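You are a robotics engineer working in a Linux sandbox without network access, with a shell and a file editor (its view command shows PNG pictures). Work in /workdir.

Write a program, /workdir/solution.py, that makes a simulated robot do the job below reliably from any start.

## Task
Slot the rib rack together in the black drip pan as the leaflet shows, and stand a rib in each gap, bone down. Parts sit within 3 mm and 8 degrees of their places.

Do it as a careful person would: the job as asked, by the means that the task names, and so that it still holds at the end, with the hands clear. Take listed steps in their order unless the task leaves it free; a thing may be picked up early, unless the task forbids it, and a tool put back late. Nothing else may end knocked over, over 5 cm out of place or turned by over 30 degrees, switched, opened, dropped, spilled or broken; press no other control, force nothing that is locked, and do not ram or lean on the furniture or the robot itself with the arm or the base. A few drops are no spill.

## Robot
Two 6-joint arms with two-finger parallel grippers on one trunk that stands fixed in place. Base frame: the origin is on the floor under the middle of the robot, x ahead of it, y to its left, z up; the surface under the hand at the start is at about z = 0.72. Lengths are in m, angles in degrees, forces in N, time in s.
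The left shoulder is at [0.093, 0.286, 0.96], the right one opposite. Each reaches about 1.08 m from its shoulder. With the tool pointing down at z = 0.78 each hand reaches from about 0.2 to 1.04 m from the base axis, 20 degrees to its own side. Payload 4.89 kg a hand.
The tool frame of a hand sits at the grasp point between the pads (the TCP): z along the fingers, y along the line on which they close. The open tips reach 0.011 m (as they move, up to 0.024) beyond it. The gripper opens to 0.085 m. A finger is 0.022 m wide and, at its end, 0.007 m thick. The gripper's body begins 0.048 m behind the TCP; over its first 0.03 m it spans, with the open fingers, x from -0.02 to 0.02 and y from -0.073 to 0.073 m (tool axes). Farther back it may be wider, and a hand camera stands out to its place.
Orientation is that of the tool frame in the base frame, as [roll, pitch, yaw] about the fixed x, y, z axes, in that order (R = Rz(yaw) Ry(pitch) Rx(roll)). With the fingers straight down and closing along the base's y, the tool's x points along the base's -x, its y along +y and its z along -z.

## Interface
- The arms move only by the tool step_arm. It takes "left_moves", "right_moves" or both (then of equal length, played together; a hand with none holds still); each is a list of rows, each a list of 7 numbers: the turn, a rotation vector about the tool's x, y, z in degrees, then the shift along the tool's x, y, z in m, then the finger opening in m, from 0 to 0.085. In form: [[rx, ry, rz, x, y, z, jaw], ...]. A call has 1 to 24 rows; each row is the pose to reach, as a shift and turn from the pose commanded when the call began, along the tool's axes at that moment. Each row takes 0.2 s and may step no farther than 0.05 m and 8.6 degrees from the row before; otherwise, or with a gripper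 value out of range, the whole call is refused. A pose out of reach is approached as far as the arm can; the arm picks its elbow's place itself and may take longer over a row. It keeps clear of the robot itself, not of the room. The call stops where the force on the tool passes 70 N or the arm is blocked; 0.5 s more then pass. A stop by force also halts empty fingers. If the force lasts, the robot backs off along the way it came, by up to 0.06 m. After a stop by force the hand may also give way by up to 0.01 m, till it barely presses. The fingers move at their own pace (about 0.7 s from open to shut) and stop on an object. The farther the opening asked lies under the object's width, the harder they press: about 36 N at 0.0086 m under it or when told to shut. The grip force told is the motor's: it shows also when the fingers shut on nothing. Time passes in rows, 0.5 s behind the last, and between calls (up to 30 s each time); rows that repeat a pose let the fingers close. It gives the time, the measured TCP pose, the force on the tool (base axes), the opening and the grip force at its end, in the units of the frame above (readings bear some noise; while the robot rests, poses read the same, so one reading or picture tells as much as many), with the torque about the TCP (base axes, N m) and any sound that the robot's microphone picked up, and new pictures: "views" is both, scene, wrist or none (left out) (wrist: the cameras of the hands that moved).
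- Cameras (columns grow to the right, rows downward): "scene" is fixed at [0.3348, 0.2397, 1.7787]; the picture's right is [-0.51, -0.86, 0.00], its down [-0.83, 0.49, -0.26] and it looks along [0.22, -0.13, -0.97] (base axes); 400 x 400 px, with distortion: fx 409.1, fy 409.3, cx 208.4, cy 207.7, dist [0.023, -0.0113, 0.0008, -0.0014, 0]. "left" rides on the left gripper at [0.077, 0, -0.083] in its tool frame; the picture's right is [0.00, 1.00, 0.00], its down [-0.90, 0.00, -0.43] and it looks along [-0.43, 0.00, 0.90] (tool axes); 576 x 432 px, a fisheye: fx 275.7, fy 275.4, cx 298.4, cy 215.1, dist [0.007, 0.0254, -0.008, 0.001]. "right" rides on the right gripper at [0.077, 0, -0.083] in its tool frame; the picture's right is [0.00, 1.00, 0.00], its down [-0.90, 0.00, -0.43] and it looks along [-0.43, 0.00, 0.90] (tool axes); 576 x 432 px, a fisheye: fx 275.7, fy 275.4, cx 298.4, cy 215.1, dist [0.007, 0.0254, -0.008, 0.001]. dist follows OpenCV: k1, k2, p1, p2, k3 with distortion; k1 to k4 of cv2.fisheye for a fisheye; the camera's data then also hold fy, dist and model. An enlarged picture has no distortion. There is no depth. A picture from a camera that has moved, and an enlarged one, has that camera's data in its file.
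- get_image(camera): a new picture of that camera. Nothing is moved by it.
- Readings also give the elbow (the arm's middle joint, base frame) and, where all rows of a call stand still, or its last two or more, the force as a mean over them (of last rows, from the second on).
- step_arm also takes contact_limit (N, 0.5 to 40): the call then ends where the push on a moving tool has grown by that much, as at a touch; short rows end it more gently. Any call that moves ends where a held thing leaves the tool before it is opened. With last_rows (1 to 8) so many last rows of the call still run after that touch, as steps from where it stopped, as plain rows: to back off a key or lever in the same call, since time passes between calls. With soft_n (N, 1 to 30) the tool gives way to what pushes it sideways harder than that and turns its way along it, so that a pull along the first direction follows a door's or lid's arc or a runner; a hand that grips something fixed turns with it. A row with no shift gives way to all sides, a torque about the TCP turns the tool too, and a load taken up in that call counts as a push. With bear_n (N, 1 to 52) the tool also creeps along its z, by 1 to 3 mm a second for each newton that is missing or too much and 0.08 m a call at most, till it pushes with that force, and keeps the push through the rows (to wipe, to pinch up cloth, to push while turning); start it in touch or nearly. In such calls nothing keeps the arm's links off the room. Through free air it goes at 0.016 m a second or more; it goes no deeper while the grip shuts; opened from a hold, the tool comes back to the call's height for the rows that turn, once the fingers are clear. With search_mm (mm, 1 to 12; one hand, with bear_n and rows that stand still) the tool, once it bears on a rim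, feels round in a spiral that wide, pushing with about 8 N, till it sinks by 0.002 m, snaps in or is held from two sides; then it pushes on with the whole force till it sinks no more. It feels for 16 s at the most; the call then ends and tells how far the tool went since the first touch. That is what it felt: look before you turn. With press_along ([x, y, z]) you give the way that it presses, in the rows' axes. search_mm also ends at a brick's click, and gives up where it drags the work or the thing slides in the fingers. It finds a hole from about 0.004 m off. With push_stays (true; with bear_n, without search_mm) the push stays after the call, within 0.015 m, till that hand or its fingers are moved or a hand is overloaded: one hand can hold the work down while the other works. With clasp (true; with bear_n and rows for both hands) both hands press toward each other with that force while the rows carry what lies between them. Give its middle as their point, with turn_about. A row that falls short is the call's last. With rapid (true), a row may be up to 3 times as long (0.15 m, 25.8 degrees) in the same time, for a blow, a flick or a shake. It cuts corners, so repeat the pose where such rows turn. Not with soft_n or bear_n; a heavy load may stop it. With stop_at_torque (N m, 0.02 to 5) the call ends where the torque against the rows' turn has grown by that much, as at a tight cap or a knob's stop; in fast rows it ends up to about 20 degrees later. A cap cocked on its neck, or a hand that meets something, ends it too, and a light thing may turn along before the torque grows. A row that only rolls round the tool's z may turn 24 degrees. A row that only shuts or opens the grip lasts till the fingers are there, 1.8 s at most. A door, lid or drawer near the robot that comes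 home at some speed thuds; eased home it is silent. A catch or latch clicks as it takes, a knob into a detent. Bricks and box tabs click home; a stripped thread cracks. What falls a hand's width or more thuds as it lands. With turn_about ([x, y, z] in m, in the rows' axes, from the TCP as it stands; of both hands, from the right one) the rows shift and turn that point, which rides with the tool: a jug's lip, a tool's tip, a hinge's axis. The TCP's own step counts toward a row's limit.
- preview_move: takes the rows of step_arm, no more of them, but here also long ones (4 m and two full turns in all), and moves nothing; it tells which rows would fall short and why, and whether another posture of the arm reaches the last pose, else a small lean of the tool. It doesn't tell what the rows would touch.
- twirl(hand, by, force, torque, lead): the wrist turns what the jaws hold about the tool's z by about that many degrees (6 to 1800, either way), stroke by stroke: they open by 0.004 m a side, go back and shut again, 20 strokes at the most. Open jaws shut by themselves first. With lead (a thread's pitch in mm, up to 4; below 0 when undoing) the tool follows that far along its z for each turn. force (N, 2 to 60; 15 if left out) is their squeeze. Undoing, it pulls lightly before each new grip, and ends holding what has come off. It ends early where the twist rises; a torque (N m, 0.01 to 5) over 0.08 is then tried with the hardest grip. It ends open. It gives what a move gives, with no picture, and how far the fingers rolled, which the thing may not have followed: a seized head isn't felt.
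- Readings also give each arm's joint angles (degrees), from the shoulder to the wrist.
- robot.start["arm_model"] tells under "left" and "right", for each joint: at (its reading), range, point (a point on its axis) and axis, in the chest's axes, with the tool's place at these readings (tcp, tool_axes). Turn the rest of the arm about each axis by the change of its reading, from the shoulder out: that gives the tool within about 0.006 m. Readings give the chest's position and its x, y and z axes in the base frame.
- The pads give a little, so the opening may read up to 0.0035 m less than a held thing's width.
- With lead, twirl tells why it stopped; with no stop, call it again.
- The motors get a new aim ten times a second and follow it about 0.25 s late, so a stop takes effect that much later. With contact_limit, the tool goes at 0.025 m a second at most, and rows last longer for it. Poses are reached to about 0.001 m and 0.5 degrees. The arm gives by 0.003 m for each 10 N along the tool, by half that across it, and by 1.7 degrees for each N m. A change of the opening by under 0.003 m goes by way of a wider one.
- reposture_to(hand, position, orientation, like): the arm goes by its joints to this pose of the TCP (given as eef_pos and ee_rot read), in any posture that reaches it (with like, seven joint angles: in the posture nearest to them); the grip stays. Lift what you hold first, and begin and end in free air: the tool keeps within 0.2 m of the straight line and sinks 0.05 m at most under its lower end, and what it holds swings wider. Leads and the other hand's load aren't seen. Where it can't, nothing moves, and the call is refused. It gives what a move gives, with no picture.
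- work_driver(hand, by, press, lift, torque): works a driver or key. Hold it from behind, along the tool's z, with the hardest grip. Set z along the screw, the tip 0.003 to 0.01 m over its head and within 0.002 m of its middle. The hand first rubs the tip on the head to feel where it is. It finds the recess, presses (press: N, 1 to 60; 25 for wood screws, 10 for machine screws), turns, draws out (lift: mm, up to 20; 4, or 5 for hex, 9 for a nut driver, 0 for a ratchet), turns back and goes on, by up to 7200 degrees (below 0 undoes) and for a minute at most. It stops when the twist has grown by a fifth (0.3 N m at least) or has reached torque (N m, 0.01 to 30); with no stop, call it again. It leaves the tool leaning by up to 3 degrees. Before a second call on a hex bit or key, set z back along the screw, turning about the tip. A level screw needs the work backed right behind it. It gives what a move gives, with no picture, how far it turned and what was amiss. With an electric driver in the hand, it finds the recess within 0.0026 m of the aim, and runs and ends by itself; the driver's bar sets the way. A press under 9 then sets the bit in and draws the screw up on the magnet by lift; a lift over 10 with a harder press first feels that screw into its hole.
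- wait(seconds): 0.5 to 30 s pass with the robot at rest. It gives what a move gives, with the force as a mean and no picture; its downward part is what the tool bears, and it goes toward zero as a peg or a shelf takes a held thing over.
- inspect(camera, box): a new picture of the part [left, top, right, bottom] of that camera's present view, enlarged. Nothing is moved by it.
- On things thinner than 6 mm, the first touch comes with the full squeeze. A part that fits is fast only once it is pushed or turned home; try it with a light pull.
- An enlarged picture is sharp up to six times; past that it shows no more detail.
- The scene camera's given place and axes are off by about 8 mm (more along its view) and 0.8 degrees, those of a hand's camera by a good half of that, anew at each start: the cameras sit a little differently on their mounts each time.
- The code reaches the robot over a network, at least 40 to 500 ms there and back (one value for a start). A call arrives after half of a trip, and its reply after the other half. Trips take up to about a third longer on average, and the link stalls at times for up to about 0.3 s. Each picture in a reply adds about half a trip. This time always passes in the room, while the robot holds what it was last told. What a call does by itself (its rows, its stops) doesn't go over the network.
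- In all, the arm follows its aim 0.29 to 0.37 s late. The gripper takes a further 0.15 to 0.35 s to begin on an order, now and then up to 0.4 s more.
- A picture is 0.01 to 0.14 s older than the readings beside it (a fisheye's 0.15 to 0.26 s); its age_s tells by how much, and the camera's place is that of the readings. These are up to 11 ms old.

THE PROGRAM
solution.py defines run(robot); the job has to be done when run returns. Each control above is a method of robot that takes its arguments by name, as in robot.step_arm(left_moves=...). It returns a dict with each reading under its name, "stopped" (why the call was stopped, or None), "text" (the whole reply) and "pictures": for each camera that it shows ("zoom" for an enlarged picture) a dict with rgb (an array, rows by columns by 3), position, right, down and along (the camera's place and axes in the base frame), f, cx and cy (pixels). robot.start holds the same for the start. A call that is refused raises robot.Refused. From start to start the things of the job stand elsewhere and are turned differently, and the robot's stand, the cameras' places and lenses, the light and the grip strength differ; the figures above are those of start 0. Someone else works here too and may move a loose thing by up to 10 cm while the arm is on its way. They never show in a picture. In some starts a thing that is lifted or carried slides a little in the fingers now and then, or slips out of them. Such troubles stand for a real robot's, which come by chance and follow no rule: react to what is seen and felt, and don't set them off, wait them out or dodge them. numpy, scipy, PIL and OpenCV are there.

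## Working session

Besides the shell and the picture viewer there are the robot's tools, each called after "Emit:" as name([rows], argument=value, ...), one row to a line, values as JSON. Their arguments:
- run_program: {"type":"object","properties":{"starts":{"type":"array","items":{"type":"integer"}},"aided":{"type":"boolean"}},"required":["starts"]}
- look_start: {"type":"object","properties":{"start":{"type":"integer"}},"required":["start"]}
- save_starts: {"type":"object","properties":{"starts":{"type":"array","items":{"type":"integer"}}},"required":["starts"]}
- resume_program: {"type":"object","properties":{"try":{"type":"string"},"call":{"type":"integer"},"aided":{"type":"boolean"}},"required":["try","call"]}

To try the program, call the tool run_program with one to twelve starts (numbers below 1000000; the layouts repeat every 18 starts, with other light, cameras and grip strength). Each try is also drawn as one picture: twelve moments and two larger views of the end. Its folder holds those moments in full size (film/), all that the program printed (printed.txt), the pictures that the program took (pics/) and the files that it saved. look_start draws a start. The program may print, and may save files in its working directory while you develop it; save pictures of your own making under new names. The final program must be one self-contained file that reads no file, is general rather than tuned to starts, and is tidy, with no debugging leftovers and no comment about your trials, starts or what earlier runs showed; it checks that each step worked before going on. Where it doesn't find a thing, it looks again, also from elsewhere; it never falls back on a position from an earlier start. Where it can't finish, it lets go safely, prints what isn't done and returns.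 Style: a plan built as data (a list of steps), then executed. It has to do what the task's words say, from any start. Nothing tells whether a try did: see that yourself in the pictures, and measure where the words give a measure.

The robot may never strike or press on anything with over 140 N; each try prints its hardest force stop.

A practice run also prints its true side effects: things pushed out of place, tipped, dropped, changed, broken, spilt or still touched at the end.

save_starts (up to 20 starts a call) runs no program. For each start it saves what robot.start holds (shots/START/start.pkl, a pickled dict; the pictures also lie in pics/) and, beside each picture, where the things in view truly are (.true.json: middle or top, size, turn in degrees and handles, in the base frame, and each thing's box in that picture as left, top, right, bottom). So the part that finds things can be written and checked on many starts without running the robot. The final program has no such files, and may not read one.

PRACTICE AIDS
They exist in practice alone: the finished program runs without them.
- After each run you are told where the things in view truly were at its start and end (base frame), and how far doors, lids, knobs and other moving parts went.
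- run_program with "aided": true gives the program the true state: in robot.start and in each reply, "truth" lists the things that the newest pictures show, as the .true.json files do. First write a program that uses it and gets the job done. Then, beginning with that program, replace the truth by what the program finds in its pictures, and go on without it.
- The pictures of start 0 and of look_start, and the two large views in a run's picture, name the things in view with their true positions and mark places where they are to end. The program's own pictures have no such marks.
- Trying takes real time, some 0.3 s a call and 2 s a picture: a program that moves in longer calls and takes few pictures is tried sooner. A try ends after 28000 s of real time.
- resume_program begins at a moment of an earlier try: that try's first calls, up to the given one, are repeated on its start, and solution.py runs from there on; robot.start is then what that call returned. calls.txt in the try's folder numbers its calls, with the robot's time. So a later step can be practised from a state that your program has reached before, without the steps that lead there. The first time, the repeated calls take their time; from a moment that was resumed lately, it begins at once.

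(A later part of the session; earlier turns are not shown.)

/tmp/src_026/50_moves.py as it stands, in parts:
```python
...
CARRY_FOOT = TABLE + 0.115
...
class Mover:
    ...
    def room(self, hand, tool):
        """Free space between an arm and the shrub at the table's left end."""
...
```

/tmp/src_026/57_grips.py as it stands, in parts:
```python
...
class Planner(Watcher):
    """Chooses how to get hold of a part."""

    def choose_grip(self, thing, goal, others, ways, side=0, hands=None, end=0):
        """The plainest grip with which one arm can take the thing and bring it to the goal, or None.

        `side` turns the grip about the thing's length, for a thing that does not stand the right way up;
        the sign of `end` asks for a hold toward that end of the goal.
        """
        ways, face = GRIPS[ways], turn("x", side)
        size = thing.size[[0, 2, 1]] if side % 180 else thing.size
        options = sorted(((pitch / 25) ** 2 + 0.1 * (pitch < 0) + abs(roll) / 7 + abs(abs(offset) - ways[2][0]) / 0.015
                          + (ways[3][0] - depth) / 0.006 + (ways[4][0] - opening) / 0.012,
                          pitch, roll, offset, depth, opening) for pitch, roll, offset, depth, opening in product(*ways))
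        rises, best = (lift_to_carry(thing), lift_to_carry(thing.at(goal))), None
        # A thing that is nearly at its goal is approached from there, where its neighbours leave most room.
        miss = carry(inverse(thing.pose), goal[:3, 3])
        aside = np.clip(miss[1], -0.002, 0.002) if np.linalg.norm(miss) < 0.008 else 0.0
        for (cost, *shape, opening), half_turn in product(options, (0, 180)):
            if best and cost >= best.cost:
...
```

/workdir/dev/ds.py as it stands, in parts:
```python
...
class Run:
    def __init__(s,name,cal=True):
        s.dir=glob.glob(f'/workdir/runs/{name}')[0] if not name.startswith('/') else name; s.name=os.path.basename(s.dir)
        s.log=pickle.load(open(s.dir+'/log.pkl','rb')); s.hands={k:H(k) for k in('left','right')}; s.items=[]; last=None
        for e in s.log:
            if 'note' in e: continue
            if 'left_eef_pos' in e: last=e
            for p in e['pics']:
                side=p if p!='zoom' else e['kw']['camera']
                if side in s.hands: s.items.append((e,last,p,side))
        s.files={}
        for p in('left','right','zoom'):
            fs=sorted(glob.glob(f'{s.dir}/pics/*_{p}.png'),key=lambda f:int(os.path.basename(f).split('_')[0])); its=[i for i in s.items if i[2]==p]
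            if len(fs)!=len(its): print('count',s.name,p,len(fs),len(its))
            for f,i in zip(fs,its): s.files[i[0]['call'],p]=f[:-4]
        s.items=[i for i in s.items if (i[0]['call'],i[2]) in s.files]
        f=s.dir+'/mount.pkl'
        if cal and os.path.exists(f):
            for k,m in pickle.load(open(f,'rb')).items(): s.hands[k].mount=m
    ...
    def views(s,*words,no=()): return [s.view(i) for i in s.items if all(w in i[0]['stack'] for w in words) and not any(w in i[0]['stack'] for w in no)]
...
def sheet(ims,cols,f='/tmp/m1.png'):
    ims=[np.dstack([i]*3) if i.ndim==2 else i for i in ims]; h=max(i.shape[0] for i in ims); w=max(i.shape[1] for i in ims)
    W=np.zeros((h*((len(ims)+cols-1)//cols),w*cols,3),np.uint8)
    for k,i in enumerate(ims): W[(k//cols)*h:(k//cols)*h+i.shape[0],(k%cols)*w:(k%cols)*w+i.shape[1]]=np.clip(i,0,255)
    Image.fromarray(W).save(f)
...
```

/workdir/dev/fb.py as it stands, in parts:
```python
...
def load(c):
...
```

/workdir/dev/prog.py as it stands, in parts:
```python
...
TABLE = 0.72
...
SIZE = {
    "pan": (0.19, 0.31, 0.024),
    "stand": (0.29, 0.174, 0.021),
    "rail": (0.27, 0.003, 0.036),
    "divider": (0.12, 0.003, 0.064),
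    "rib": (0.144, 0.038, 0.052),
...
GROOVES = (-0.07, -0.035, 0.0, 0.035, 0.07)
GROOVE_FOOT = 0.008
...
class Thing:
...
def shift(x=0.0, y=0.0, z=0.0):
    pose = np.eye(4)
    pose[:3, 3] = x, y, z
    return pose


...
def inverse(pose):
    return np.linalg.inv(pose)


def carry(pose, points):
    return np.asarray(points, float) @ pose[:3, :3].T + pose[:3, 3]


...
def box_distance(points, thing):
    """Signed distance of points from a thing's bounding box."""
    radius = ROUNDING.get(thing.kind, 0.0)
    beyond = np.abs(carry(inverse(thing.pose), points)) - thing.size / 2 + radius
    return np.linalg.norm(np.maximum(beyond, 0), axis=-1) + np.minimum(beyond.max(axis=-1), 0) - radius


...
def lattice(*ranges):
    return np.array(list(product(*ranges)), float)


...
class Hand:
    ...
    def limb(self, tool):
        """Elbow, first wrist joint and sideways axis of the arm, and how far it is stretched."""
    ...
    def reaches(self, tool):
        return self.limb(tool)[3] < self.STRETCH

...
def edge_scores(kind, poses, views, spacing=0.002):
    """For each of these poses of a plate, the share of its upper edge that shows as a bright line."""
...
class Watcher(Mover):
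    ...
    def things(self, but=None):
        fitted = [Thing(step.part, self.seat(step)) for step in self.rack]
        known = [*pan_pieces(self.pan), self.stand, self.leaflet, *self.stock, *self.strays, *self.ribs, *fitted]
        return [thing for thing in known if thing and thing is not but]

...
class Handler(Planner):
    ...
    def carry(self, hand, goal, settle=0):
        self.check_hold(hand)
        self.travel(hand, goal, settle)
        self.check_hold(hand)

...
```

View /workdir/runs/026_start187/film.png

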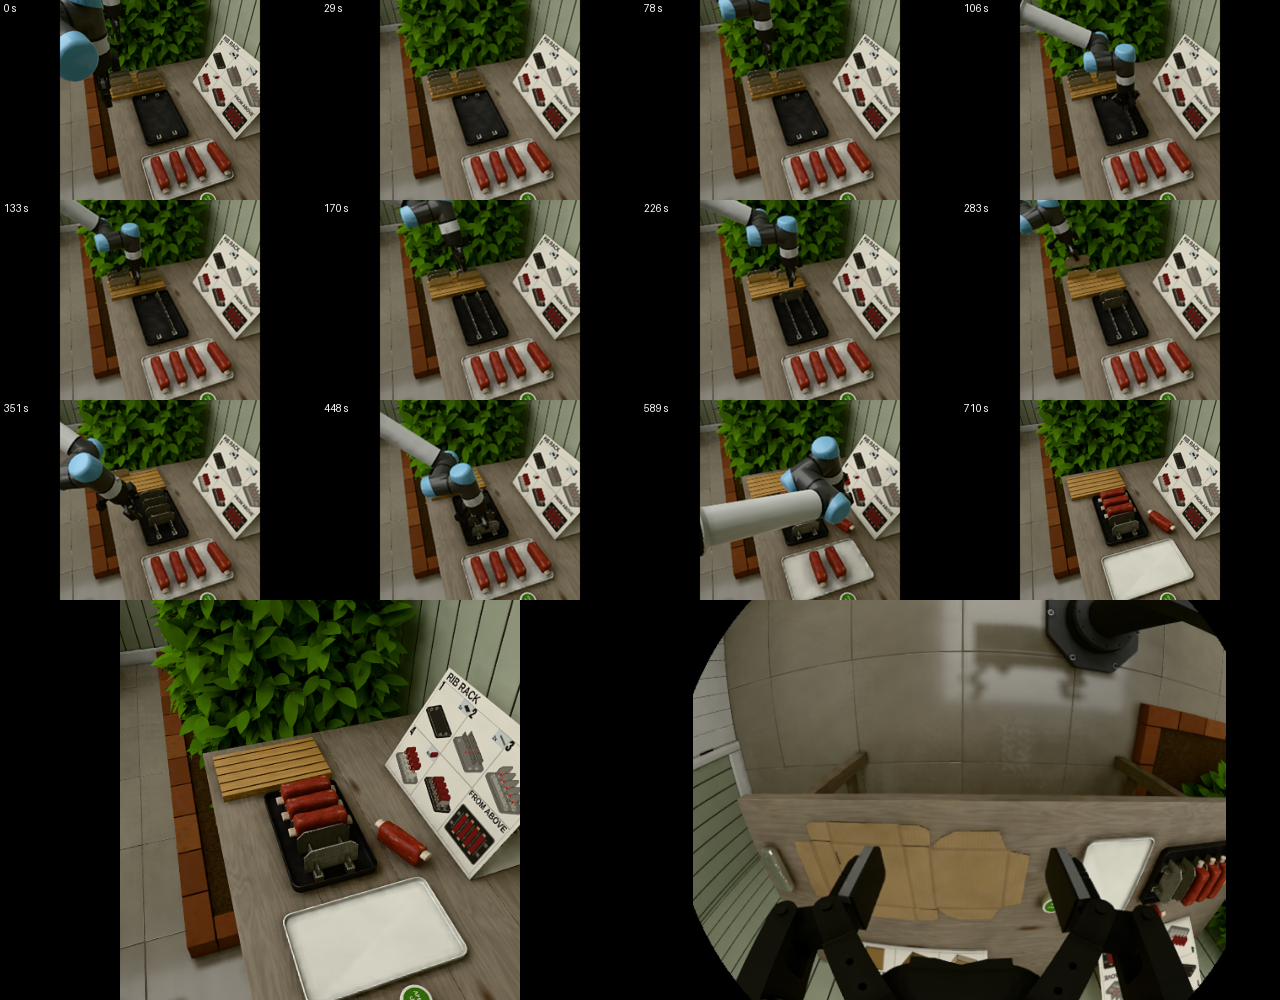

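```bash
cd /workdir; grep -n "allows\|reaches(" src/*.py | cut -c1-160; cat dev/offline.py; echo ------; cat dev/off3.py; echo -----; cat dev/pl.py
```

```text
src/30_arm.py:95:    def reaches(self, tool):
src/50_moves.py:38:    def allows(self, hand, tool):
src/50_moves.py:39:        return hand.reaches(tool) and self.room(hand, tool) > 0
src/57_grips.py:103:                        or not all(self.allows(hand, pose) for pose in poses)):
src/57_grips.py:161:            hands = [hand for hand in self.hands.values() if all(self.allows(hand, pose) for pose in poses)]
src/60_handling.py:175:        tool = min(choices, key=lambda pose: (abs(heading(pose) - heading(hand.aim)) > 60) + (not hand.reaches(raised(pose, 0.085))))
src/65_job.py:134:        spots = [spot for spot in spots if all(self.allows(hand, raised(spot @ hand.held, rise)) for rise in (0, 0.11))]
from ds import *
from reach import truth
class R: pass
_ST={}
def stands():
    if not _ST:
        for d in sorted(glob.glob('/workdir/runs/01[4-9]_*')):
            if not os.path.exists(d+'/log.pkl'): continue
            n=int(d.split('start')[1])%18
            for e in pickle.load(open(d+'/log.pkl','rb')):
                T=things(e.get('truth',[]))
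                if n not in _ST and sum(t.kind in('rail','divider') for t in T)==7 and any(t.kind=='stand' for t in T): _ST[n]=T
    return _ST
def job(i):
    r=R(); r.start=pickle.load(open(f'/workdir/shots/{i}/start.pkl','rb')); j=Job(r)
    T=things([t for t in truth(i) if 'centre' in t]); g=lambda k:[t for t in T if t.kind==k]
    j.pan=(g('pan') or [find_pan(j.first_views)[0]])[0]; j.stand=(g('stand') or [None])[0]; j.ribs=g('rib'); j.shrub=j.pan.place[:2]+SHRUB_CORNER
    j.leaflet=Thing('leaflet',shift(j.pan.place[0]+0.24,j.pan.place[1],TABLE)@turn('z',90)@turn('x',20)@shift(0,-0.04,0.14))
    j.stock=g('rail')+g('divider')
    if j.stand is not None and len(j.stock)<7:
        j.stock=[Thing('rail',j.stand.pose@shift(0,y,0.0155)) for y in(-0.07,-0.035)]+[Thing('divider',j.stand.pose@shift(x,y,0.0295)) for x,y in((-.076,0),(.076,0),(-.076,.035),(.076,.035),(-.076,.07))]
    return j
def regular(i):
    j=job(i); out=[]; t0=time.time()
    if j.stand is None: return f'{i} no stand'
    for st in PLAN:
        if st.action!='fit_plate': continue
        for _ in range(2):
            P=j.plates_for(st); g=None
            for p in P:
                g=j.plan_grip(p,j.seat(st))
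                if g: break
            if g: out.append(f"{g.hand.side[0]}{g.cost:.1f}"); j.forget(p); j.rack.append(st); break
            u=j.plan_push(P[0],j.seat(st))
            if not u: out.append('NOPUSH'); break
            out.append(f"[{u.hand.side[0]} {np.linalg.norm(u.stroke)*1000:.0f} t{180-tilt(u.tool):.0f} h{heading(u.tool):.0f} {u.cost:.1f}]"); P[0].pose=moved(P[0].pose,u.stroke-0.01*unit(u.stroke))
    loose=list(j.ribs); out.append('|')
    for st in gaps():
        gs=[(j.plan_grip(r,j.seat(st)),r) for r in loose]
        if not gs: break
        g,r=min(gs,key=lambda x:x[0].cost if x[0] else 99); loose.remove(r)
        out.append(f"{g.hand.side[0]}{g.cost:.1f}" if g else 'none'+str(r.place[:2])); r.pose=j.seat(st)
    return ' '.join([str(i),str(j.pan.place[:2]),*out,f'{time.time()-t0:.0f}s'])
if __name__=='__main__':
    from multiprocessing import Pool
    with Pool(2) as p:
        for l in p.imap(regular,range(18)): print(l)
------
from offline import *
def solve(a):
    i,case=a; j=job(i); rng=np.random.default_rng(i); j.rack=[s for s in PLAN if s.action=='fit_plate']; j.stock=[]
    if j.stand is None: j.stand=[t for t in stands()[i] if t.kind=='stand'][0]
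    if len(j.ribs)<4: return '-'
    j.ribs.sort(key=lambda r:r.place[0]); k=3 if case=='far' else rng.integers(0,4)
    for r,s in zip(j.ribs[:k],gaps()): j.free_spots.append(r.pose); r.pose=j.seat(s)
    r=j.ribs[k]; st=gaps()[k]; out=[]
    if case=='upside': r.pose=r.pose@turn('x',180)
    if case=='upside gap': j.free_spots.append(r.pose); r.pose=j.seat(st)@turn('x',180)
    if case=='side gap': j.free_spots.append(r.pose); r.pose=raised(j.seat(st),-0.007)@turn('x',90)
    if case=='lean gap': j.free_spots.append(r.pose); r.pose=raised(j.seat(st),0.022)@shift(y=0.008)@turn('x',35)
    if case=='across': j.free_spots.append(r.pose); r.pose=j.pan.pose@shift(0,-0.05,0.088)@turn('z',70); k=0
    def take(t,g): out.append(f"{g.hand.side[0]}{g.cost:.0f}"); return g.hand
    def set_down(h,p): r.pose=shift(*p[:2,3],TABLE+0.021)@levelled(p)@shift(*-p[:3,3]*0)@np.eye(4) if 0 else (levelled(p)@shift(z=TABLE+0.021-p[2,3])@turn('x',90*np.sign(p[2,1])) if tilt(p)>90 else p)
    def shove(u): out.append('p' if u.cost<30 else 'P'); r.pose=moved(r.pose,u.stroke-0.01*unit(u.stroke)); return r.place
    j.take,j.set_down,j.shove=take,set_down,shove
    for _ in range(4):
        j.next_rib(st); g=j.plan_grip(r,j.seat(st))
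        if g: return ''.join(out)+f"{g.hand.side[0]}{'>' if g.then else ''}{g.cost:.0f}"
        j.rearrange(r,st)
    return ''.join(out)+'X'
if __name__=='__main__':
    from multiprocessing import Pool
    with Pool(2) as p:
        for case in sys.argv[1:] or ('far','upside','upside gap','side gap','lean gap','across'):
            t0=time.time(); print(case,':',*p.map(solve,[(i,case) for i in range(18)],1),f'{time.time()-t0:.0f}s',flush=True)
-----
from ds import *
C=[]
for r in runs('01[6-9]_*','02*'):
    V=r.views('locate_plates'); N=[e['note'][1] for e in r.log if 'note' in e and e['note'][0]=='locate_plates']
    for k,n in zip(range(0,len(V)-2,3),N):
        T={}
        for v in V[k:k+3]:
            for t in v.truth: T[t.kind,tuple(np.round(t.place,2))]=t
        if not isinstance(n,str): C.append((r.name,V[k].call,V[k:k+3],Thing('stand',n),list(T.values())))
def one(k):
    name,call,vs,st,T=C[k]; t0=time.time(); F=find_plates(vs,st,['rail','divider'] if call<130 else ['divider'],[]); out=[]; used=[]
    for t in T:
        if t.kind not in('rail','divider') or t.tilt>8 or box_distance(t.place,st)>0.03: continue
        f=min([f for f in F if f.kind==t.kind],key=lambda f:np.linalg.norm(f.place-t.place),default=None)
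        if f is None or np.linalg.norm(f.place-t.place)>0.012: out.append(('MISS',name,call,t.kind,carry(inverse(st.pose),t.place)*1000)); continue
        used.append(f); out.append(('ok',carry(inverse(t.pose),f.place)*1000))
    return out+[('GHOST',name,call,f.kind,carry(inverse(st.pose),f.place)*1000) for f in F if f not in used],time.time()-t0
if __name__=='__main__':
    from multiprocessing import Pool
    with Pool(2) as p: R=p.map(one,range(len(C)))
    O=[o for r,_ in R for o in r]
    for o in O:
        if o[0]!='ok': print(*o)
    E=np.array([o[1] for o in O if o[0]=='ok']); print(len(C),'cases',len(E),'ok; rms',np.sqrt((E**2).mean(0)),'max',np.abs(E).max(0),'t',np.mean([t for _,t in R]))
```

```bash
cd /workdir/dev; export OMP_NUM_THREADS=1 OPENBLAS_NUM_THREADS=1; (time python3 offline.py > /tmp/reg_old.txt; python3 off3.py > /tmp/off3_old.txt) 2>&1 | grep real; cd ..; python3 - <<'E'
p='src/50_moves.py'; s=open(p).read()
s=s.replace('''    def allows(self, hand, tool):
        return hand.reaches(tool) and self.room(hand, tool) > 0

''','')
open(p,'w').write(s)
p='src/57_grips.py'; s=open(p).read()
s=s.replace('''    """Chooses how to get hold of a part."""

''','''    """Chooses how to get hold of a part."""

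    def allows(self, hand, tool):
        """Whether an arm can take a pose, clear of the shrub and with its wrist clear of all on the table."""
        _, joint, side, stretch = hand.limb(tool)
        if stretch > hand.STRETCH or joint[2] < TABLE + 0.105 or self.room(hand, tool) <= 0:
            return False
        wrist = joint - np.outer((0, 0.067, 0.134), side)
        return joint[2] > CARRY_FOOT + 0.07 or all(box_distance(wrist, thing).min() > 0.08 for thing in self.things())

''')
open(p,'w').write(s)
E
cd dev; (time python3 offline.py > /tmp/reg_new.txt; python3 off3.py > /tmp/off3_new.txt) 2>&1 | grep real; diff <(sed 's/ [0-9]*s$//' /tmp/reg_old.txt) <(sed 's/ [0-9]*s$//' /tmp/reg_new.txt); cat /tmp/off3_old.txt; echo; cat /tmp/off3_new.txt
```

```text
real	0m12.407s
Still running in the background as job /tmp/bash_jobs.1000/51ca04a4031e (pid 9875).
```

```bash
cd /workdir/dev; python3 lg.py 026_start184 143 200 divider | grep -v "go travel\|pic r\|pic l" | cut -c1-330
```

```text
  !! 74 146.9 ['bear_down', 'work_in', 'insert'] [] stopped in row 2 (right hand): it sank and bears again, or is held from two sides; the com
143 261 take divider right right [0.6419 0.2617 0.76  ] 0.3695
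145 265 SLIP divider [ 0.7559 -0.0561  0.8982]
145 265 lower raised Dropped()
151 272 locate_plates [0.7154 0.2218 0.7305] dd
157 280 locate_pan [ 0.76   -0.0571  0.732 ]
169 298 find_fallen [ 0.7414 -0.0492  0.7636] 90/0.80
169 298 gather divider 0 1
170 315.8 r go park [0.4198, -0.5486, 1.0495] [179.9, 0.2, -179.9] w 0.0847 F [-0.6, -0.4, 0.0]  
174 322 confirm divider 0.0012 [ 0.7425 -0.0498  0.7615]
175 323.6 l take fetch_plate [0.7698, -0.0507, 0.8209] [179.7, 0.2, 179.4] w 0.0753 F [0.7, -0.2, -0.3]  
176 324 confirm divider 0.0 [ 0.7425 -0.0497  0.7615]
177 324.7 l close_on take [0.77, -0.0507, 0.8141] [179.7, 0.2, 179.4] w 0.0753 F [0.8, -0.5, 0.4]  
178 326.3 l close_on take [0.77, -0.0502, 0.8023] [179.5, 0.2, 179.4] w 0.0755 F [-0.8, -0.8, 1.2] STOP 
178 326 close_on divider left False 0.0755 [-0.8 -0.8  1.2]
179 327.5 l take fetch_plate [0.7702, -0.05, 0.8202] [179.8, 0.2, 179.4] w 0.0751 F [0.7, 0.2, 0.0]  
180 328.4 l take fetch_plate [0.7705, -0.0502, 0.8545] [179.8, 0.2, 179.4] w 0.0751 F [0.0, 0.1, 0.2]  
180 328 take divider left None [ 0.7425 -0.0497  0.7615] 4.5588
184 333 confirm divider 0.0001 [ 0.7424 -0.0497  0.7615]
185 334.7 l take fetch_plate [0.7147, -0.049, 0.8198] [-179.8, 0.0, 179.7] w 0.0751 F [0.0, 0.5, 0.2]  
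186 335 confirm divider 0.0002 [ 0.7425 -0.0498  0.7615]
187 335.9 l close_on take [0.7147, -0.0489, 0.8139] [-179.8, -0.1, 179.7] w 0.0751 F [0.4, -0.6, -0.9]  
188 337.4 l close_on take [0.7144, -0.0488, 0.8028] [-180.0, 0.0, 179.7] w 0.0755 F [0.7, 0.0, 1.1] STOP 
188 337 close_on divider left False 0.0755 [0.7 0.  1.1]
189 338.5 l take fetch_plate [0.7145, -0.0489, 0.8207] [179.9, 0.2, 179.7] w 0.0751 F [-0.7, 0.5, 0.1]  
190 339.5 l take fetch_plate [0.7144, -0.0488, 0.8564] [179.8, 0.3, 179.7] w 0.0751 F [0.2, -0.6, 1.0]  
190 340 take divider left None [ 0.7425 -0.0498  0.7615] 4.5859
191 360.1 l go park [0.3589, 0.3797, 1.0484] [-179.9, 0.2, -180.0] w 0.0751 F [-0.7, -0.6, 1.1]  
193 365.6 r shove fetch_plate [0.8208, -0.0502, 0.8281] [-179.9, -0.1, 89.6] w 0.0 F [1.2, 0.0, -0.5]  
194 368.1 r shove fetch_plate [0.8218, -0.0496, 0.7834] [-179.9, -0.1, 89.6] w 0.0 F [0.0, 0.2, 0.0]  
195 370.2 r shove fetch_plate [0.7989, -0.0496, 0.7836] [-179.9, -0.1, 89.6] w 0.0 F [-0.8, 0.5, 1.5] STOP (0.741, -0.049, 0.754, 0.0, 90)
196 371.2 r shove fetch_plate [0.805, -0.0496, 0.7838] [-179.9, -0.1, 89.6] w 0.0 F [0.7, -0.2, -0.1]  
197 372.5 r shove fetch_plate [0.8053, -0.0484, 0.8739] [180.0, -0.1, 89.6] w 0.0 F [-1.0, -0.5, 0.6]  
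197 372 shove [ 0.7425 -0.0498  0.7615] right [-0.05    0.0003 -0.    ] 2.7344
```

```bash
cat /tmp/off3_old.txt; echo; cat /tmp/off3_new.txt; ps aux | grep python | head -5; cd /workdir/dev; python3 lg.py 026_start184 140 420 divider | grep "find_fallen\|SLIP\|close_on d\|shove \[" | cut -c1-200; python3 - <<'E'
import pickle
log=pickle.load(open('/workdir/runs/026_start184/log.pkl','rb'))
last=None
for e in log:
    if 'note' in e: continue
    for t in e['truth']:
        if 'divider' in t['name'] and t['tilt']>20:
            x=(t['centre'],t['yaw'],t['tilt'])
            if x!=last: print(e['call'],x); last=x
E
```

```text
far : r0 r1 r1 r0 r0 pr3 r1 r0 r0 r0 r1 r1 r0 r0 r1 r1 r1 l3 12s
upside : r0r>2 r0l>2 r2r>2 r0l>2 r0l>2 r0l>2 r0r>2 r0r>2 r0r>2 r0l>3 r2l>2 r0r>2 r0r>2 r0l>1 r0r>2 r1r>2 r0r>2 r0r>2 14s
upside gap : r5r>2 r5l>2 r5r>2 r5l>2 r5l>2 r5l>2 r5r>2 r5r>2 r5r>2 r5l>3 r5l>2 r0r>2 r5r>2 r5l>1 r0r>2 r5r>2 r5r>2 r5r>2 37s
side gap : pl>1 pl>1 pl>1 pl>1 pl>1 pl>1 pl>1 pl>1 pl>1 pl>2 pl>1 l>1 pl>1 pl>1 l>1 pl>1 pl>1 pl>1 294s
lean gap : r0 r0 r0 r0 r0 r0 r0 r0 r0 r0 r0 r0 r0 r0 r0 r0 r0 r0 7s
across : r0 r0 r0 r0 r0 r0 r0 r0 r0 r0 r0 r0 r0 r0 r0 r0 r0 r0 3s

far : r0 r1 r1 r0 r0 pr3 r1 r0 r0 r0 r1 r1 r0 r0 r1 r1 r1 l3 13s
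upside : r0r>2 r0l>2 r2l>1 r0l>2 r0l>2 r0l>2 r0r>2 r0r>2 r0r>2 r0l>3 r2l>2 r0r>2 r0r>2 r0l>1 r0r>2 r1r>2 r0r>2 r0r>2 15s
upside gap : r5r>2 r5l>2 r5r>2 r5l>2 r5l>2 r5l>2 r5r>2 r5r>2 r5r>2 r5l>3 r5l>2 r0r>2 r5r>2 r5l>1 r0r>2 r5r>2 r5r>2 r5r>2 39s
agent     9946  0.0  0.0   4320  2652 ?        S    05:52   0:00 grep python
141 258 close_on divider right True 0.0029 [ 0.  -1.  -0.3]
145 265 SLIP divider [ 0.7559 -0.0561  0.8982]
169 298 find_fallen [ 0.7414 -0.0492  0.7636] 90/0.80
178 326 close_on divider left False 0.0755 [-0.8 -0.8  1.2]
188 337 close_on divider left False 0.0755 [0.7 0.  1.1]
197 372 shove [ 0.7425 -0.0498  0.7615] right [-0.05    0.0003 -0.    ] 2.7344
221 408 find_fallen [ 0.7452 -0.048   0.7499] 91/0.41
245 456 find_fallen [0.6995 0.0518 0.7458] 92/0.34
263 494 find_fallen [0.7298 0.0256 0.7906] 104/0.31
275 528 find_fallen [ 0.7052 -0.162   0.73  ] 106/0.37
293 568 find_fallen [ 1.0565 -0.1982  0.7886] 43/0.38
311 604 find_fallen [ 0.7408 -0.0491  0.7553] 90/0.75
319 623 close_on divider right False 0.0755 [-0.2  0.   1.7]
329 634 close_on divider right False 0.0757 [ 0.5 -0.7  2. ]
337 664 shove [ 0.7399 -0.049   0.7529] right [ 0.05   -0.0002 -0.    ] 30.02
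361 699 find_fallen [ 0.7404 -0.0492  0.7546] 90/0.72
369 720 close_on divider right False 0.0749 [ 0.6 -0.5  1.8]
379 731 close_on divider right False 0.0749 [ 0.4 -0.3  1.4]
387 756 shove [ 0.74   -0.0489  0.7532] right [ 0.05   -0.0002 -0.    ] 30.02
411 790 find_fallen [ 0.6555 -0.2107  0.771 ] 51/0.32
144 ([0.742, -0.049, 0.761], 0.0, 90)
195 ([0.741, -0.049, 0.754], 0.0, 90)
319 ([0.74, -0.049, 0.754], 0.0, 90)
335 ([0.741, -0.049, 0.754], 0.0, 90)
369 ([0.74, -0.049, 0.754], 0.0, 90)
385 ([0.741, -0.049, 0.754], 0.0, 90)
```

```bash
cd /workdir/dev; python3 lg.py 026_start182 30 300 rail | grep "find_fallen\|SLIP\|close_on r\|shove \[\|confirm\|take rail\|locate_p\|gather \|!!" | cut -c1-200; python3 - <<'E'
import pickle
log=pickle.load(open('/workdir/runs/026_start182/log.pkl','rb'))
seen=set()
for e in log:
    if 'note' in e: continue
    for t in e['truth']:
        if 'rail' in t['name'] or 'pan' in t['name'] or 'stand' in t['name']:
            x=(t['name'][-5:],tuple(t['centre']),t['yaw'],t['tilt'])
            if x not in seen: print(e['call'],x); seen.add(x)
E
```

```text
32 76 locate_plates [0.7677 0.2779 0.7305] ddrddddd
36 82 confirm rail 0.0016 [0.7706 0.2446 0.746 ]
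38 84 confirm rail 0.0002 [0.7707 0.2446 0.746 ]
41 90 close_on rail left True 0.0028 [-0.7 -0.4  1.2]
43 92 take rail left left [0.7707 0.2446 0.746 ] 4.2019
60 124 locate_plates [0.7676 0.278  0.7305] ddddddd
66 134 locate_pan [ 0.7592 -0.0068  0.732 ]
78 159 find_fallen [0.9492 0.0566 0.7624] 113/0.34
84 198 locate_plates [0.7674 0.2775 0.7305] rddddd
84 198 gather rail 0 0
88 204 confirm rail 0.0015 [0.7737 0.2098 0.746 ]
90 206 confirm rail 0.0003 [0.774  0.2098 0.746 ]
93 211 close_on rail left True 0.0027 [ 0.3 -0.2  0.9]
95 214 take rail left left [0.774  0.2098 0.746 ] 0.2395
97 220 SLIP rail [ 0.723  -0.0071  0.8771]
103 231 locate_plates [0.7675 0.2775 0.7305] ddddd
109 241 locate_pan [ 0.7592 -0.0066  0.732 ]
121 261 find_fallen [0.7229 0.0006 0.7466] 36/0.38
127 288 gather rail 0 1
131 294 confirm rail None [0.7226 0.0006 0.7469]
131 294 take rail left None [0.7226 0.0006 0.7469] 0.8033
137 306 locate_plates [0.7678 0.2775 0.7305] ddddd
143 316 locate_pan [ 0.7592 -0.0068  0.732 ]
155 336 find_fallen [0.6807 0.0054 0.7896] 94/0.41
167 371 locate_plates [0.7674 0.2786 0.7305] ddddd
179 398 find_fallen [0.6962 0.0556 0.7824] 100/0.35
191 444 locate_plates [0.7672 0.2781 0.7305] ddddd
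203 465 find_fallen [ 0.7177 -0.0002  0.7532] 110/0.37
209 492 gather rail 0 1
213 500 confirm rail None [ 0.718  -0.0008  0.753 ]
213 500 take rail left None [ 0.718  -0.0008  0.753 ] 2.2019
219 512 locate_plates [0.7676 0.2775 0.7305] ddddd
225 522 locate_pan [ 0.7594 -0.0069  0.732 ]
237 542 find_fallen [0.723  0.0005 0.7465] 36/0.38
249 574 locate_plates [0.7673 0.2785 0.7305] ddddd
261 600 find_fallen [ 0.7235 -0.0007  0.7457] 36/0.36
267 633 gather rail 0 1
271 640 confirm rail None [ 0.7233 -0.0008  0.7463]
271 640 take rail left None [ 0.7233 -0.0008  0.7463] 0.803
277 652 locate_plates [0.7677 0.2775 0.7305] ddddd
283 662 locate_pan [ 0.7597 -0.0068  0.732 ]
295 682 find_fallen [0.7229 0.0006 0.7466] 36/0.38
0 (' rail', (0.775, 0.209, 0.746), 6.0, 0)
0 (' rail', (0.772, 0.244, 0.746), 6.0, 0)
0 ('stand', (0.768, 0.279, 0.73), -84.0, 0)
2 ('p pan', (0.76, -0.007, 0.732), -90.0, 0)
42 (' rail', (0.771, 0.245, 0.765), 6.0, 0)
43 (' rail', (0.771, 0.245, 0.853), 6.0, 0)
44 (' rail', (0.795, -0.007, 0.853), -90.0, 0)
45 (' rail', (0.795, -0.007, 0.854), -90.0, 0)
47 (' rail', (0.795, -0.007, 0.778), -90.0, 0)
48 (' rail', (0.795, -0.007, 0.764), -90.0, 0)
49 (' rail', (0.795, -0.008, 0.742), -90.0, 0)
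93 (' rail', (0.775, 0.21, 0.746), 6.0, 0)
94 (' rail', (0.775, 0.211, 0.765), 6.0, 0)
95 (' rail', (0.775, 0.209, 0.855), 6.0, 0)
96 (' rail', (0.723, 0.0, 0.747), -85.0, 149)
97 (' rail', (0.723, 0.0, 0.746), -85.0, 148)
```

View /workdir/runs/026_start182/film.png

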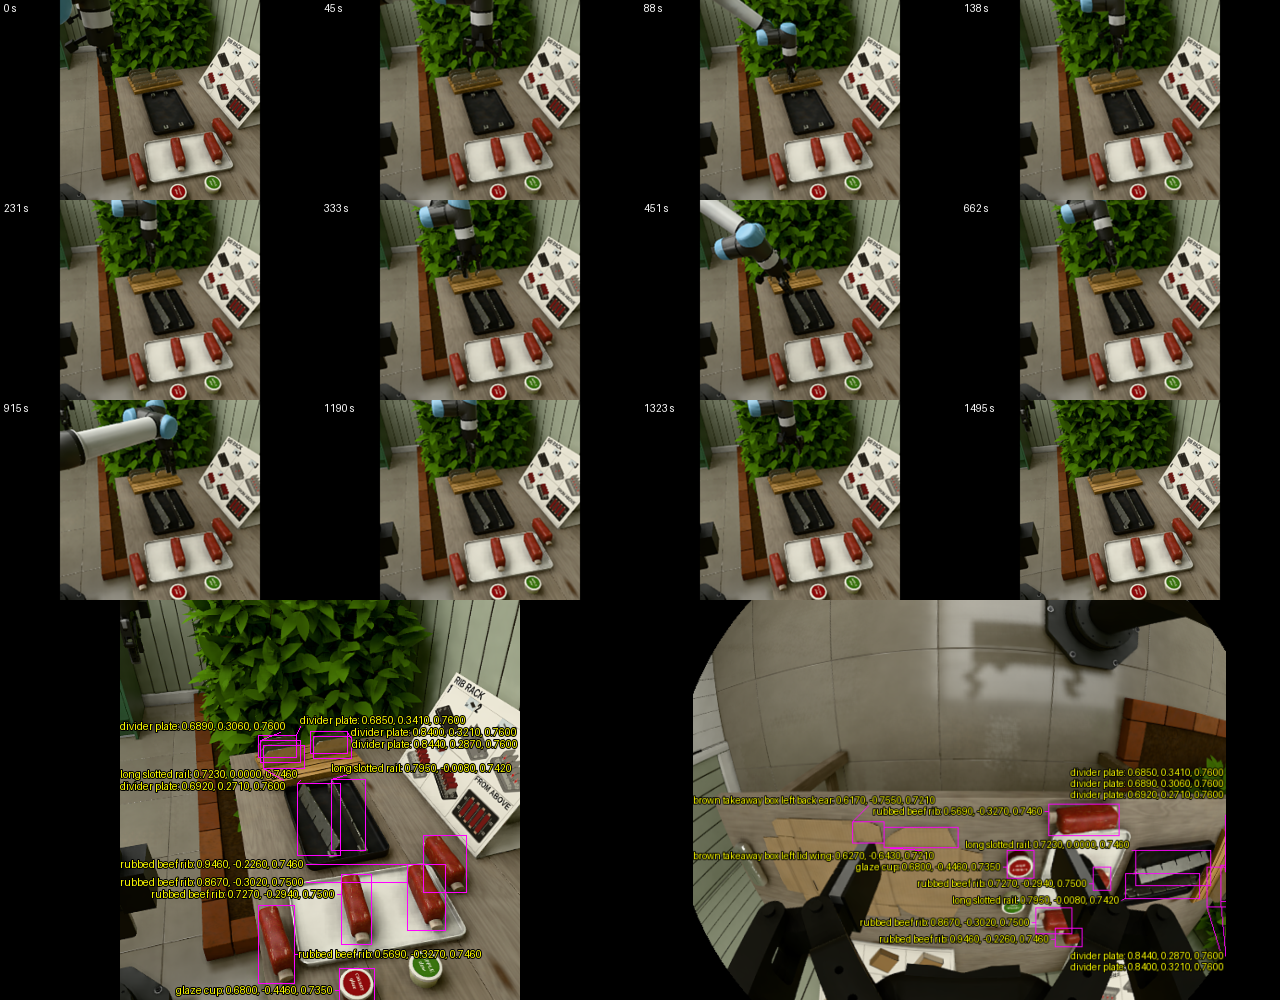

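```bash
cd /workdir/dev; export OMP_NUM_THREADS=1 OPENBLAS_NUM_THREADS=1; cat /tmp/off3_new.txt | tail -3; cat > t.py <<'E'
from ds import *
np.set_printoptions(suppress=True,precision=3,linewidth=200)
r=Run('026_start182')
V=r.views('locate_plates'); N=[e['note'][1] for e in r.log if 'note' in e and e['note'][0]=='locate_plates']
ims=[]
for k in range(3):
    vs=V[3*k:3*k+3]; stand=Thing('stand',N[k]); ims+=[v.rgb for v in vs]
    places = lattice(np.linspace(-0.13, 0.13, 66), np.linspace(-0.006, 0.006, 9))
    for groove in GROOVES[:2]:
        for kind in ('rail','divider'):
            height = GROOVE_FOOT + (SIZE[kind][2] - SIZE["stand"][2]) / 2
            poses = np.array([stand.pose @ shift(along, groove + aside, height) for along, aside in places])
            scores = edge_scores(kind, poses, vs, spacing=0.005)
            print(k,groove,kind,[(round(scores[m].max(),2),places[m][scores[m].argmax()]) for m in (places[:,0]<-0.03,np.abs(places[:,0])<0.03,places[:,0]>0.03)])
sheet(ims[:6],3)
E
python3 t.py
```

```text
far : r0 r1 r1 r0 r0 pr3 r1 r0 r0 r0 r1 r1 r0 r0 r1 r1 r1 l3 13s
upside : r0r>2 r0l>2 r2l>1 r0l>2 r0l>2 r0l>2 r0r>2 r0r>2 r0r>2 r0l>3 r2l>2 r0r>2 r0r>2 r0l>1 r0r>2 r1r>2 r0r>2 r0r>2 15s
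upside gap : r5r>2 r5l>2 r5r>2 r5l>2 r5l>2 r5l>2 r5r>2 r5r>2 r5r>2 r5l>3 r5l>2 r0r>2 r5r>2 r5l>1 r0r>2 r5r>2 r5r>2 r5r>2 39s
0 -0.07 rail [(np.float64(0.69), array([-0.034,  0.001])), (np.float64(0.76), array([-0.002,  0.001])), (np.float64(0.68), array([0.034, 0.001]))]
0 -0.07 divider [(np.float64(0.79), array([-0.05 ,  0.003])), (np.float64(0.83), array([0.026, 0.003])), (np.float64(0.87), array([0.054, 0.003]))]
0 -0.035 rail [(np.float64(0.79), array([-0.034,  0.001])), (np.float64(0.94), array([-0.002,  0.001])), (np.float64(0.79), array([0.034, 0.001]))]
0 -0.035 divider [(np.float64(0.8), array([-0.05 , -0.001])), (np.float64(0.81), array([-0.002, -0.001])), (np.float64(0.81), array([ 0.054, -0.001]))]
1 -0.07 rail [(np.float64(0.68), array([-0.034,  0.001])), (np.float64(0.77), array([-0.002,  0.   ])), (np.float64(0.67), array([0.034, 0.001]))]
1 -0.07 divider [(np.float64(0.77), array([-0.05 ,  0.003])), (np.float64(0.81), array([0.018, 0.003])), (np.float64(0.87), array([0.054, 0.003]))]
1 -0.035 rail [(np.float64(0.22), array([-0.13 ,  0.005])), (np.float64(0.23), array([0.026, 0.006])), (np.float64(0.23), array([0.034, 0.006]))]
1 -0.035 divider [(np.float64(0.18), array([-0.13 ,  0.001])), (np.float64(0.19), array([0.026, 0.003])), (np.float64(0.27), array([0.054, 0.003]))]
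2 -0.07 rail [(np.float64(0.63), array([-0.034,  0.001])), (np.float64(0.73), array([-0.002,  0.001])), (np.float64(0.62), array([0.034, 0.001]))]
2 -0.07 divider [(np.float64(0.48), array([-0.07 ,  0.001])), (np.float64(0.45), array([0.022, 0.001])), (np.float64(0.42), array([0.034, 0.001]))]
2 -0.035 rail [(np.float64(0.26), array([-0.13 ,  0.003])), (np.float64(0.2), array([0.022, 0.003])), (np.float64(0.2), array([0.066, 0.003]))]
2 -0.035 divider [(np.float64(0.18), array([-0.13 , -0.003])), (np.float64(0.18), array([-0.006, -0.001])), (np.float64(0.15), array([ 0.046, -0.001]))]
```

View /tmp/m1.png

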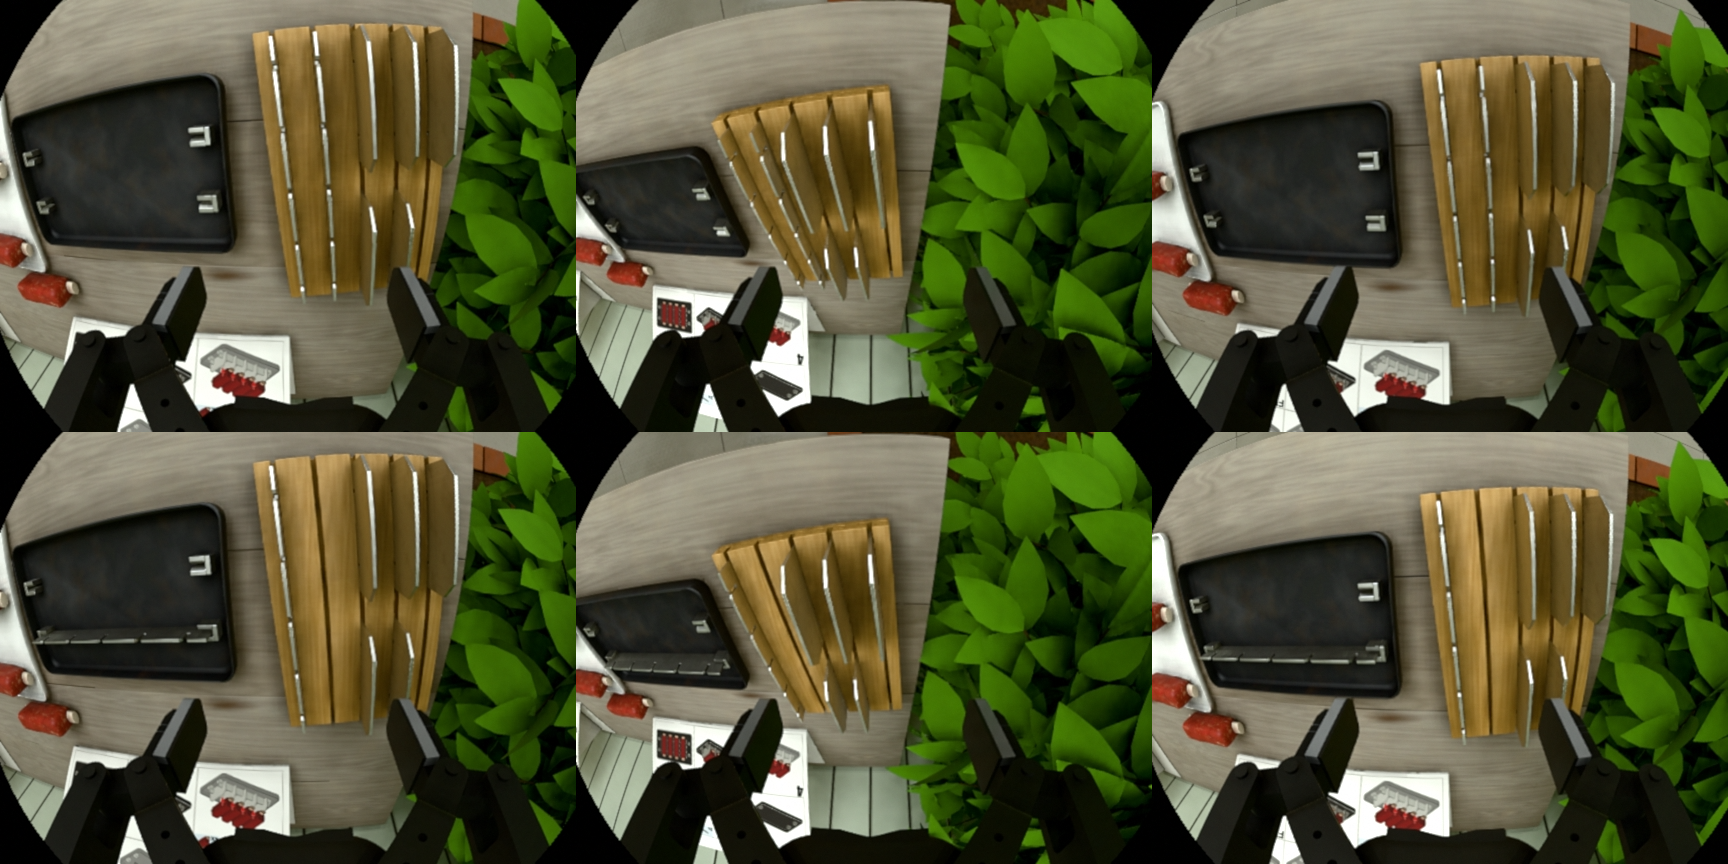

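```bash
cd /workdir/dev; export OMP_NUM_THREADS=1 OPENBLAS_NUM_THREADS=1; pkill -f off3.py; cat > t.py <<'E'
from ds import *
from multiprocessing import Pool
np.set_printoptions(suppress=True,precision=2,linewidth=200)
def one(d):
    r=Run(d); out=[]
    V=r.views('locate_plates'); N=[e['note'][1] for e in r.log if 'note' in e and e['note'][0]=='locate_plates']
    for k in range(min(len(N),3)):
        vs=V[3*k:3*k+3]
        if isinstance(N[k],str) or len(vs)<3: continue
        stand=Thing('stand',N[k]); T={}
        for v in vs:
            for t in v.truth: T[t.kind,tuple(np.round(t.place,2))]=t
        places = lattice(np.linspace(-0.13, 0.13, 66), np.linspace(-0.006, 0.006, 9))
        for groove in GROOVES:
            S={}
            for kind in ('rail','divider'):
                height = GROOVE_FOOT + (SIZE[kind][2] - SIZE["stand"][2]) / 2
                poses = np.array([stand.pose @ shift(along, groove + aside, height) for along, aside in places])
                s=edge_scores(kind, poses, vs, spacing=0.005); S[kind]=s
            here=[t.kind[0] for t in T.values() if t.kind in('rail','divider') and t.tilt<8 and abs(carry(inverse(stand.pose),t.place)[1]-groove)<0.01]
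            usual=np.abs(places[:,0])<0.012
            out.append((r.name,k,groove,''.join(here),S['rail'][usual].max(),S['divider'].max(),S['divider'][usual].max()))
    return out
ds=[d for p in('01[6-9]_*','02*') for d in sorted(glob.glob('/workdir/runs/'+p)) if os.path.exists(d+'/mount.pkl')]
O=[o for x in Pool(2).map(one,ds) for o in x]
for h in('r','dd','d',''):
    A=np.array([o[4:] for o in O if o[3]==h]); print(repr(h),len(A),'rail',np.percentile(A[:,0],(0,2,50,98,100)),'rail-div',np.percentile(A[:,0]-A[:,1],(0,2,50,98,100)),'mid-div',np.percentile(A[:,2]-A[:,1],(0,2,50,98,100)))
for o in O:
    if o[3]=='r' and o[4]-o[5]<-0.05 or o[3] in('d','dd') and o[4]-o[5]>-0.14: print(o[:4],np.array(o[4:]))
E
time python3 t.py
```

```text
'r' 161 rail [0.64 0.67 0.91 0.97 0.98] rail-div [-0.11 -0.1   0.22  0.54  0.57] mid-div [-0.14 -0.12 -0.03  0.    0.  ]
'dd' 211 rail [0.14 0.14 0.35 0.57 0.59] rail-div [-0.83 -0.8  -0.61 -0.37 -0.3 ] mid-div [-0.64 -0.62 -0.47 -0.27 -0.2 ]
'd' 183 rail [0.12 0.14 0.24 0.41 0.43] rail-div [-0.86 -0.74 -0.51 -0.28 -0.13] mid-div [-0.69 -0.61 -0.45 -0.05  0.  ]
'' 215 rail [0.1  0.11 0.17 0.29 0.5 ] rail-div [-0.14 -0.13 -0.04  0.09  0.17] mid-div [-0.26 -0.22 -0.07 -0.    0.  ]
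('018_start74', 0, -0.07, 'r') [0.89 0.98 0.95]
('018_start74', 0, -0.035, 'r') [0.92 0.98 0.92]
('018_start80', 2, 0.035, 'd') [0.19 0.31 0.25]
('018_start82', 0, -0.035, 'r') [0.9  0.96 0.93]
('025_start178', 0, -0.035, 'r') [0.92 0.99 0.9 ]
('025_start182', 0, -0.07, 'r') [0.76 0.87 0.82]
('025_start182', 1, -0.07, 'r') [0.75 0.85 0.79]
('026_start182', 0, -0.07, 'r') [0.76 0.87 0.81]
('026_start182', 1, -0.07, 'r') [0.77 0.87 0.8 ]
real	0m46.062s
user	1m26.351s
sys	0m1.303s
```

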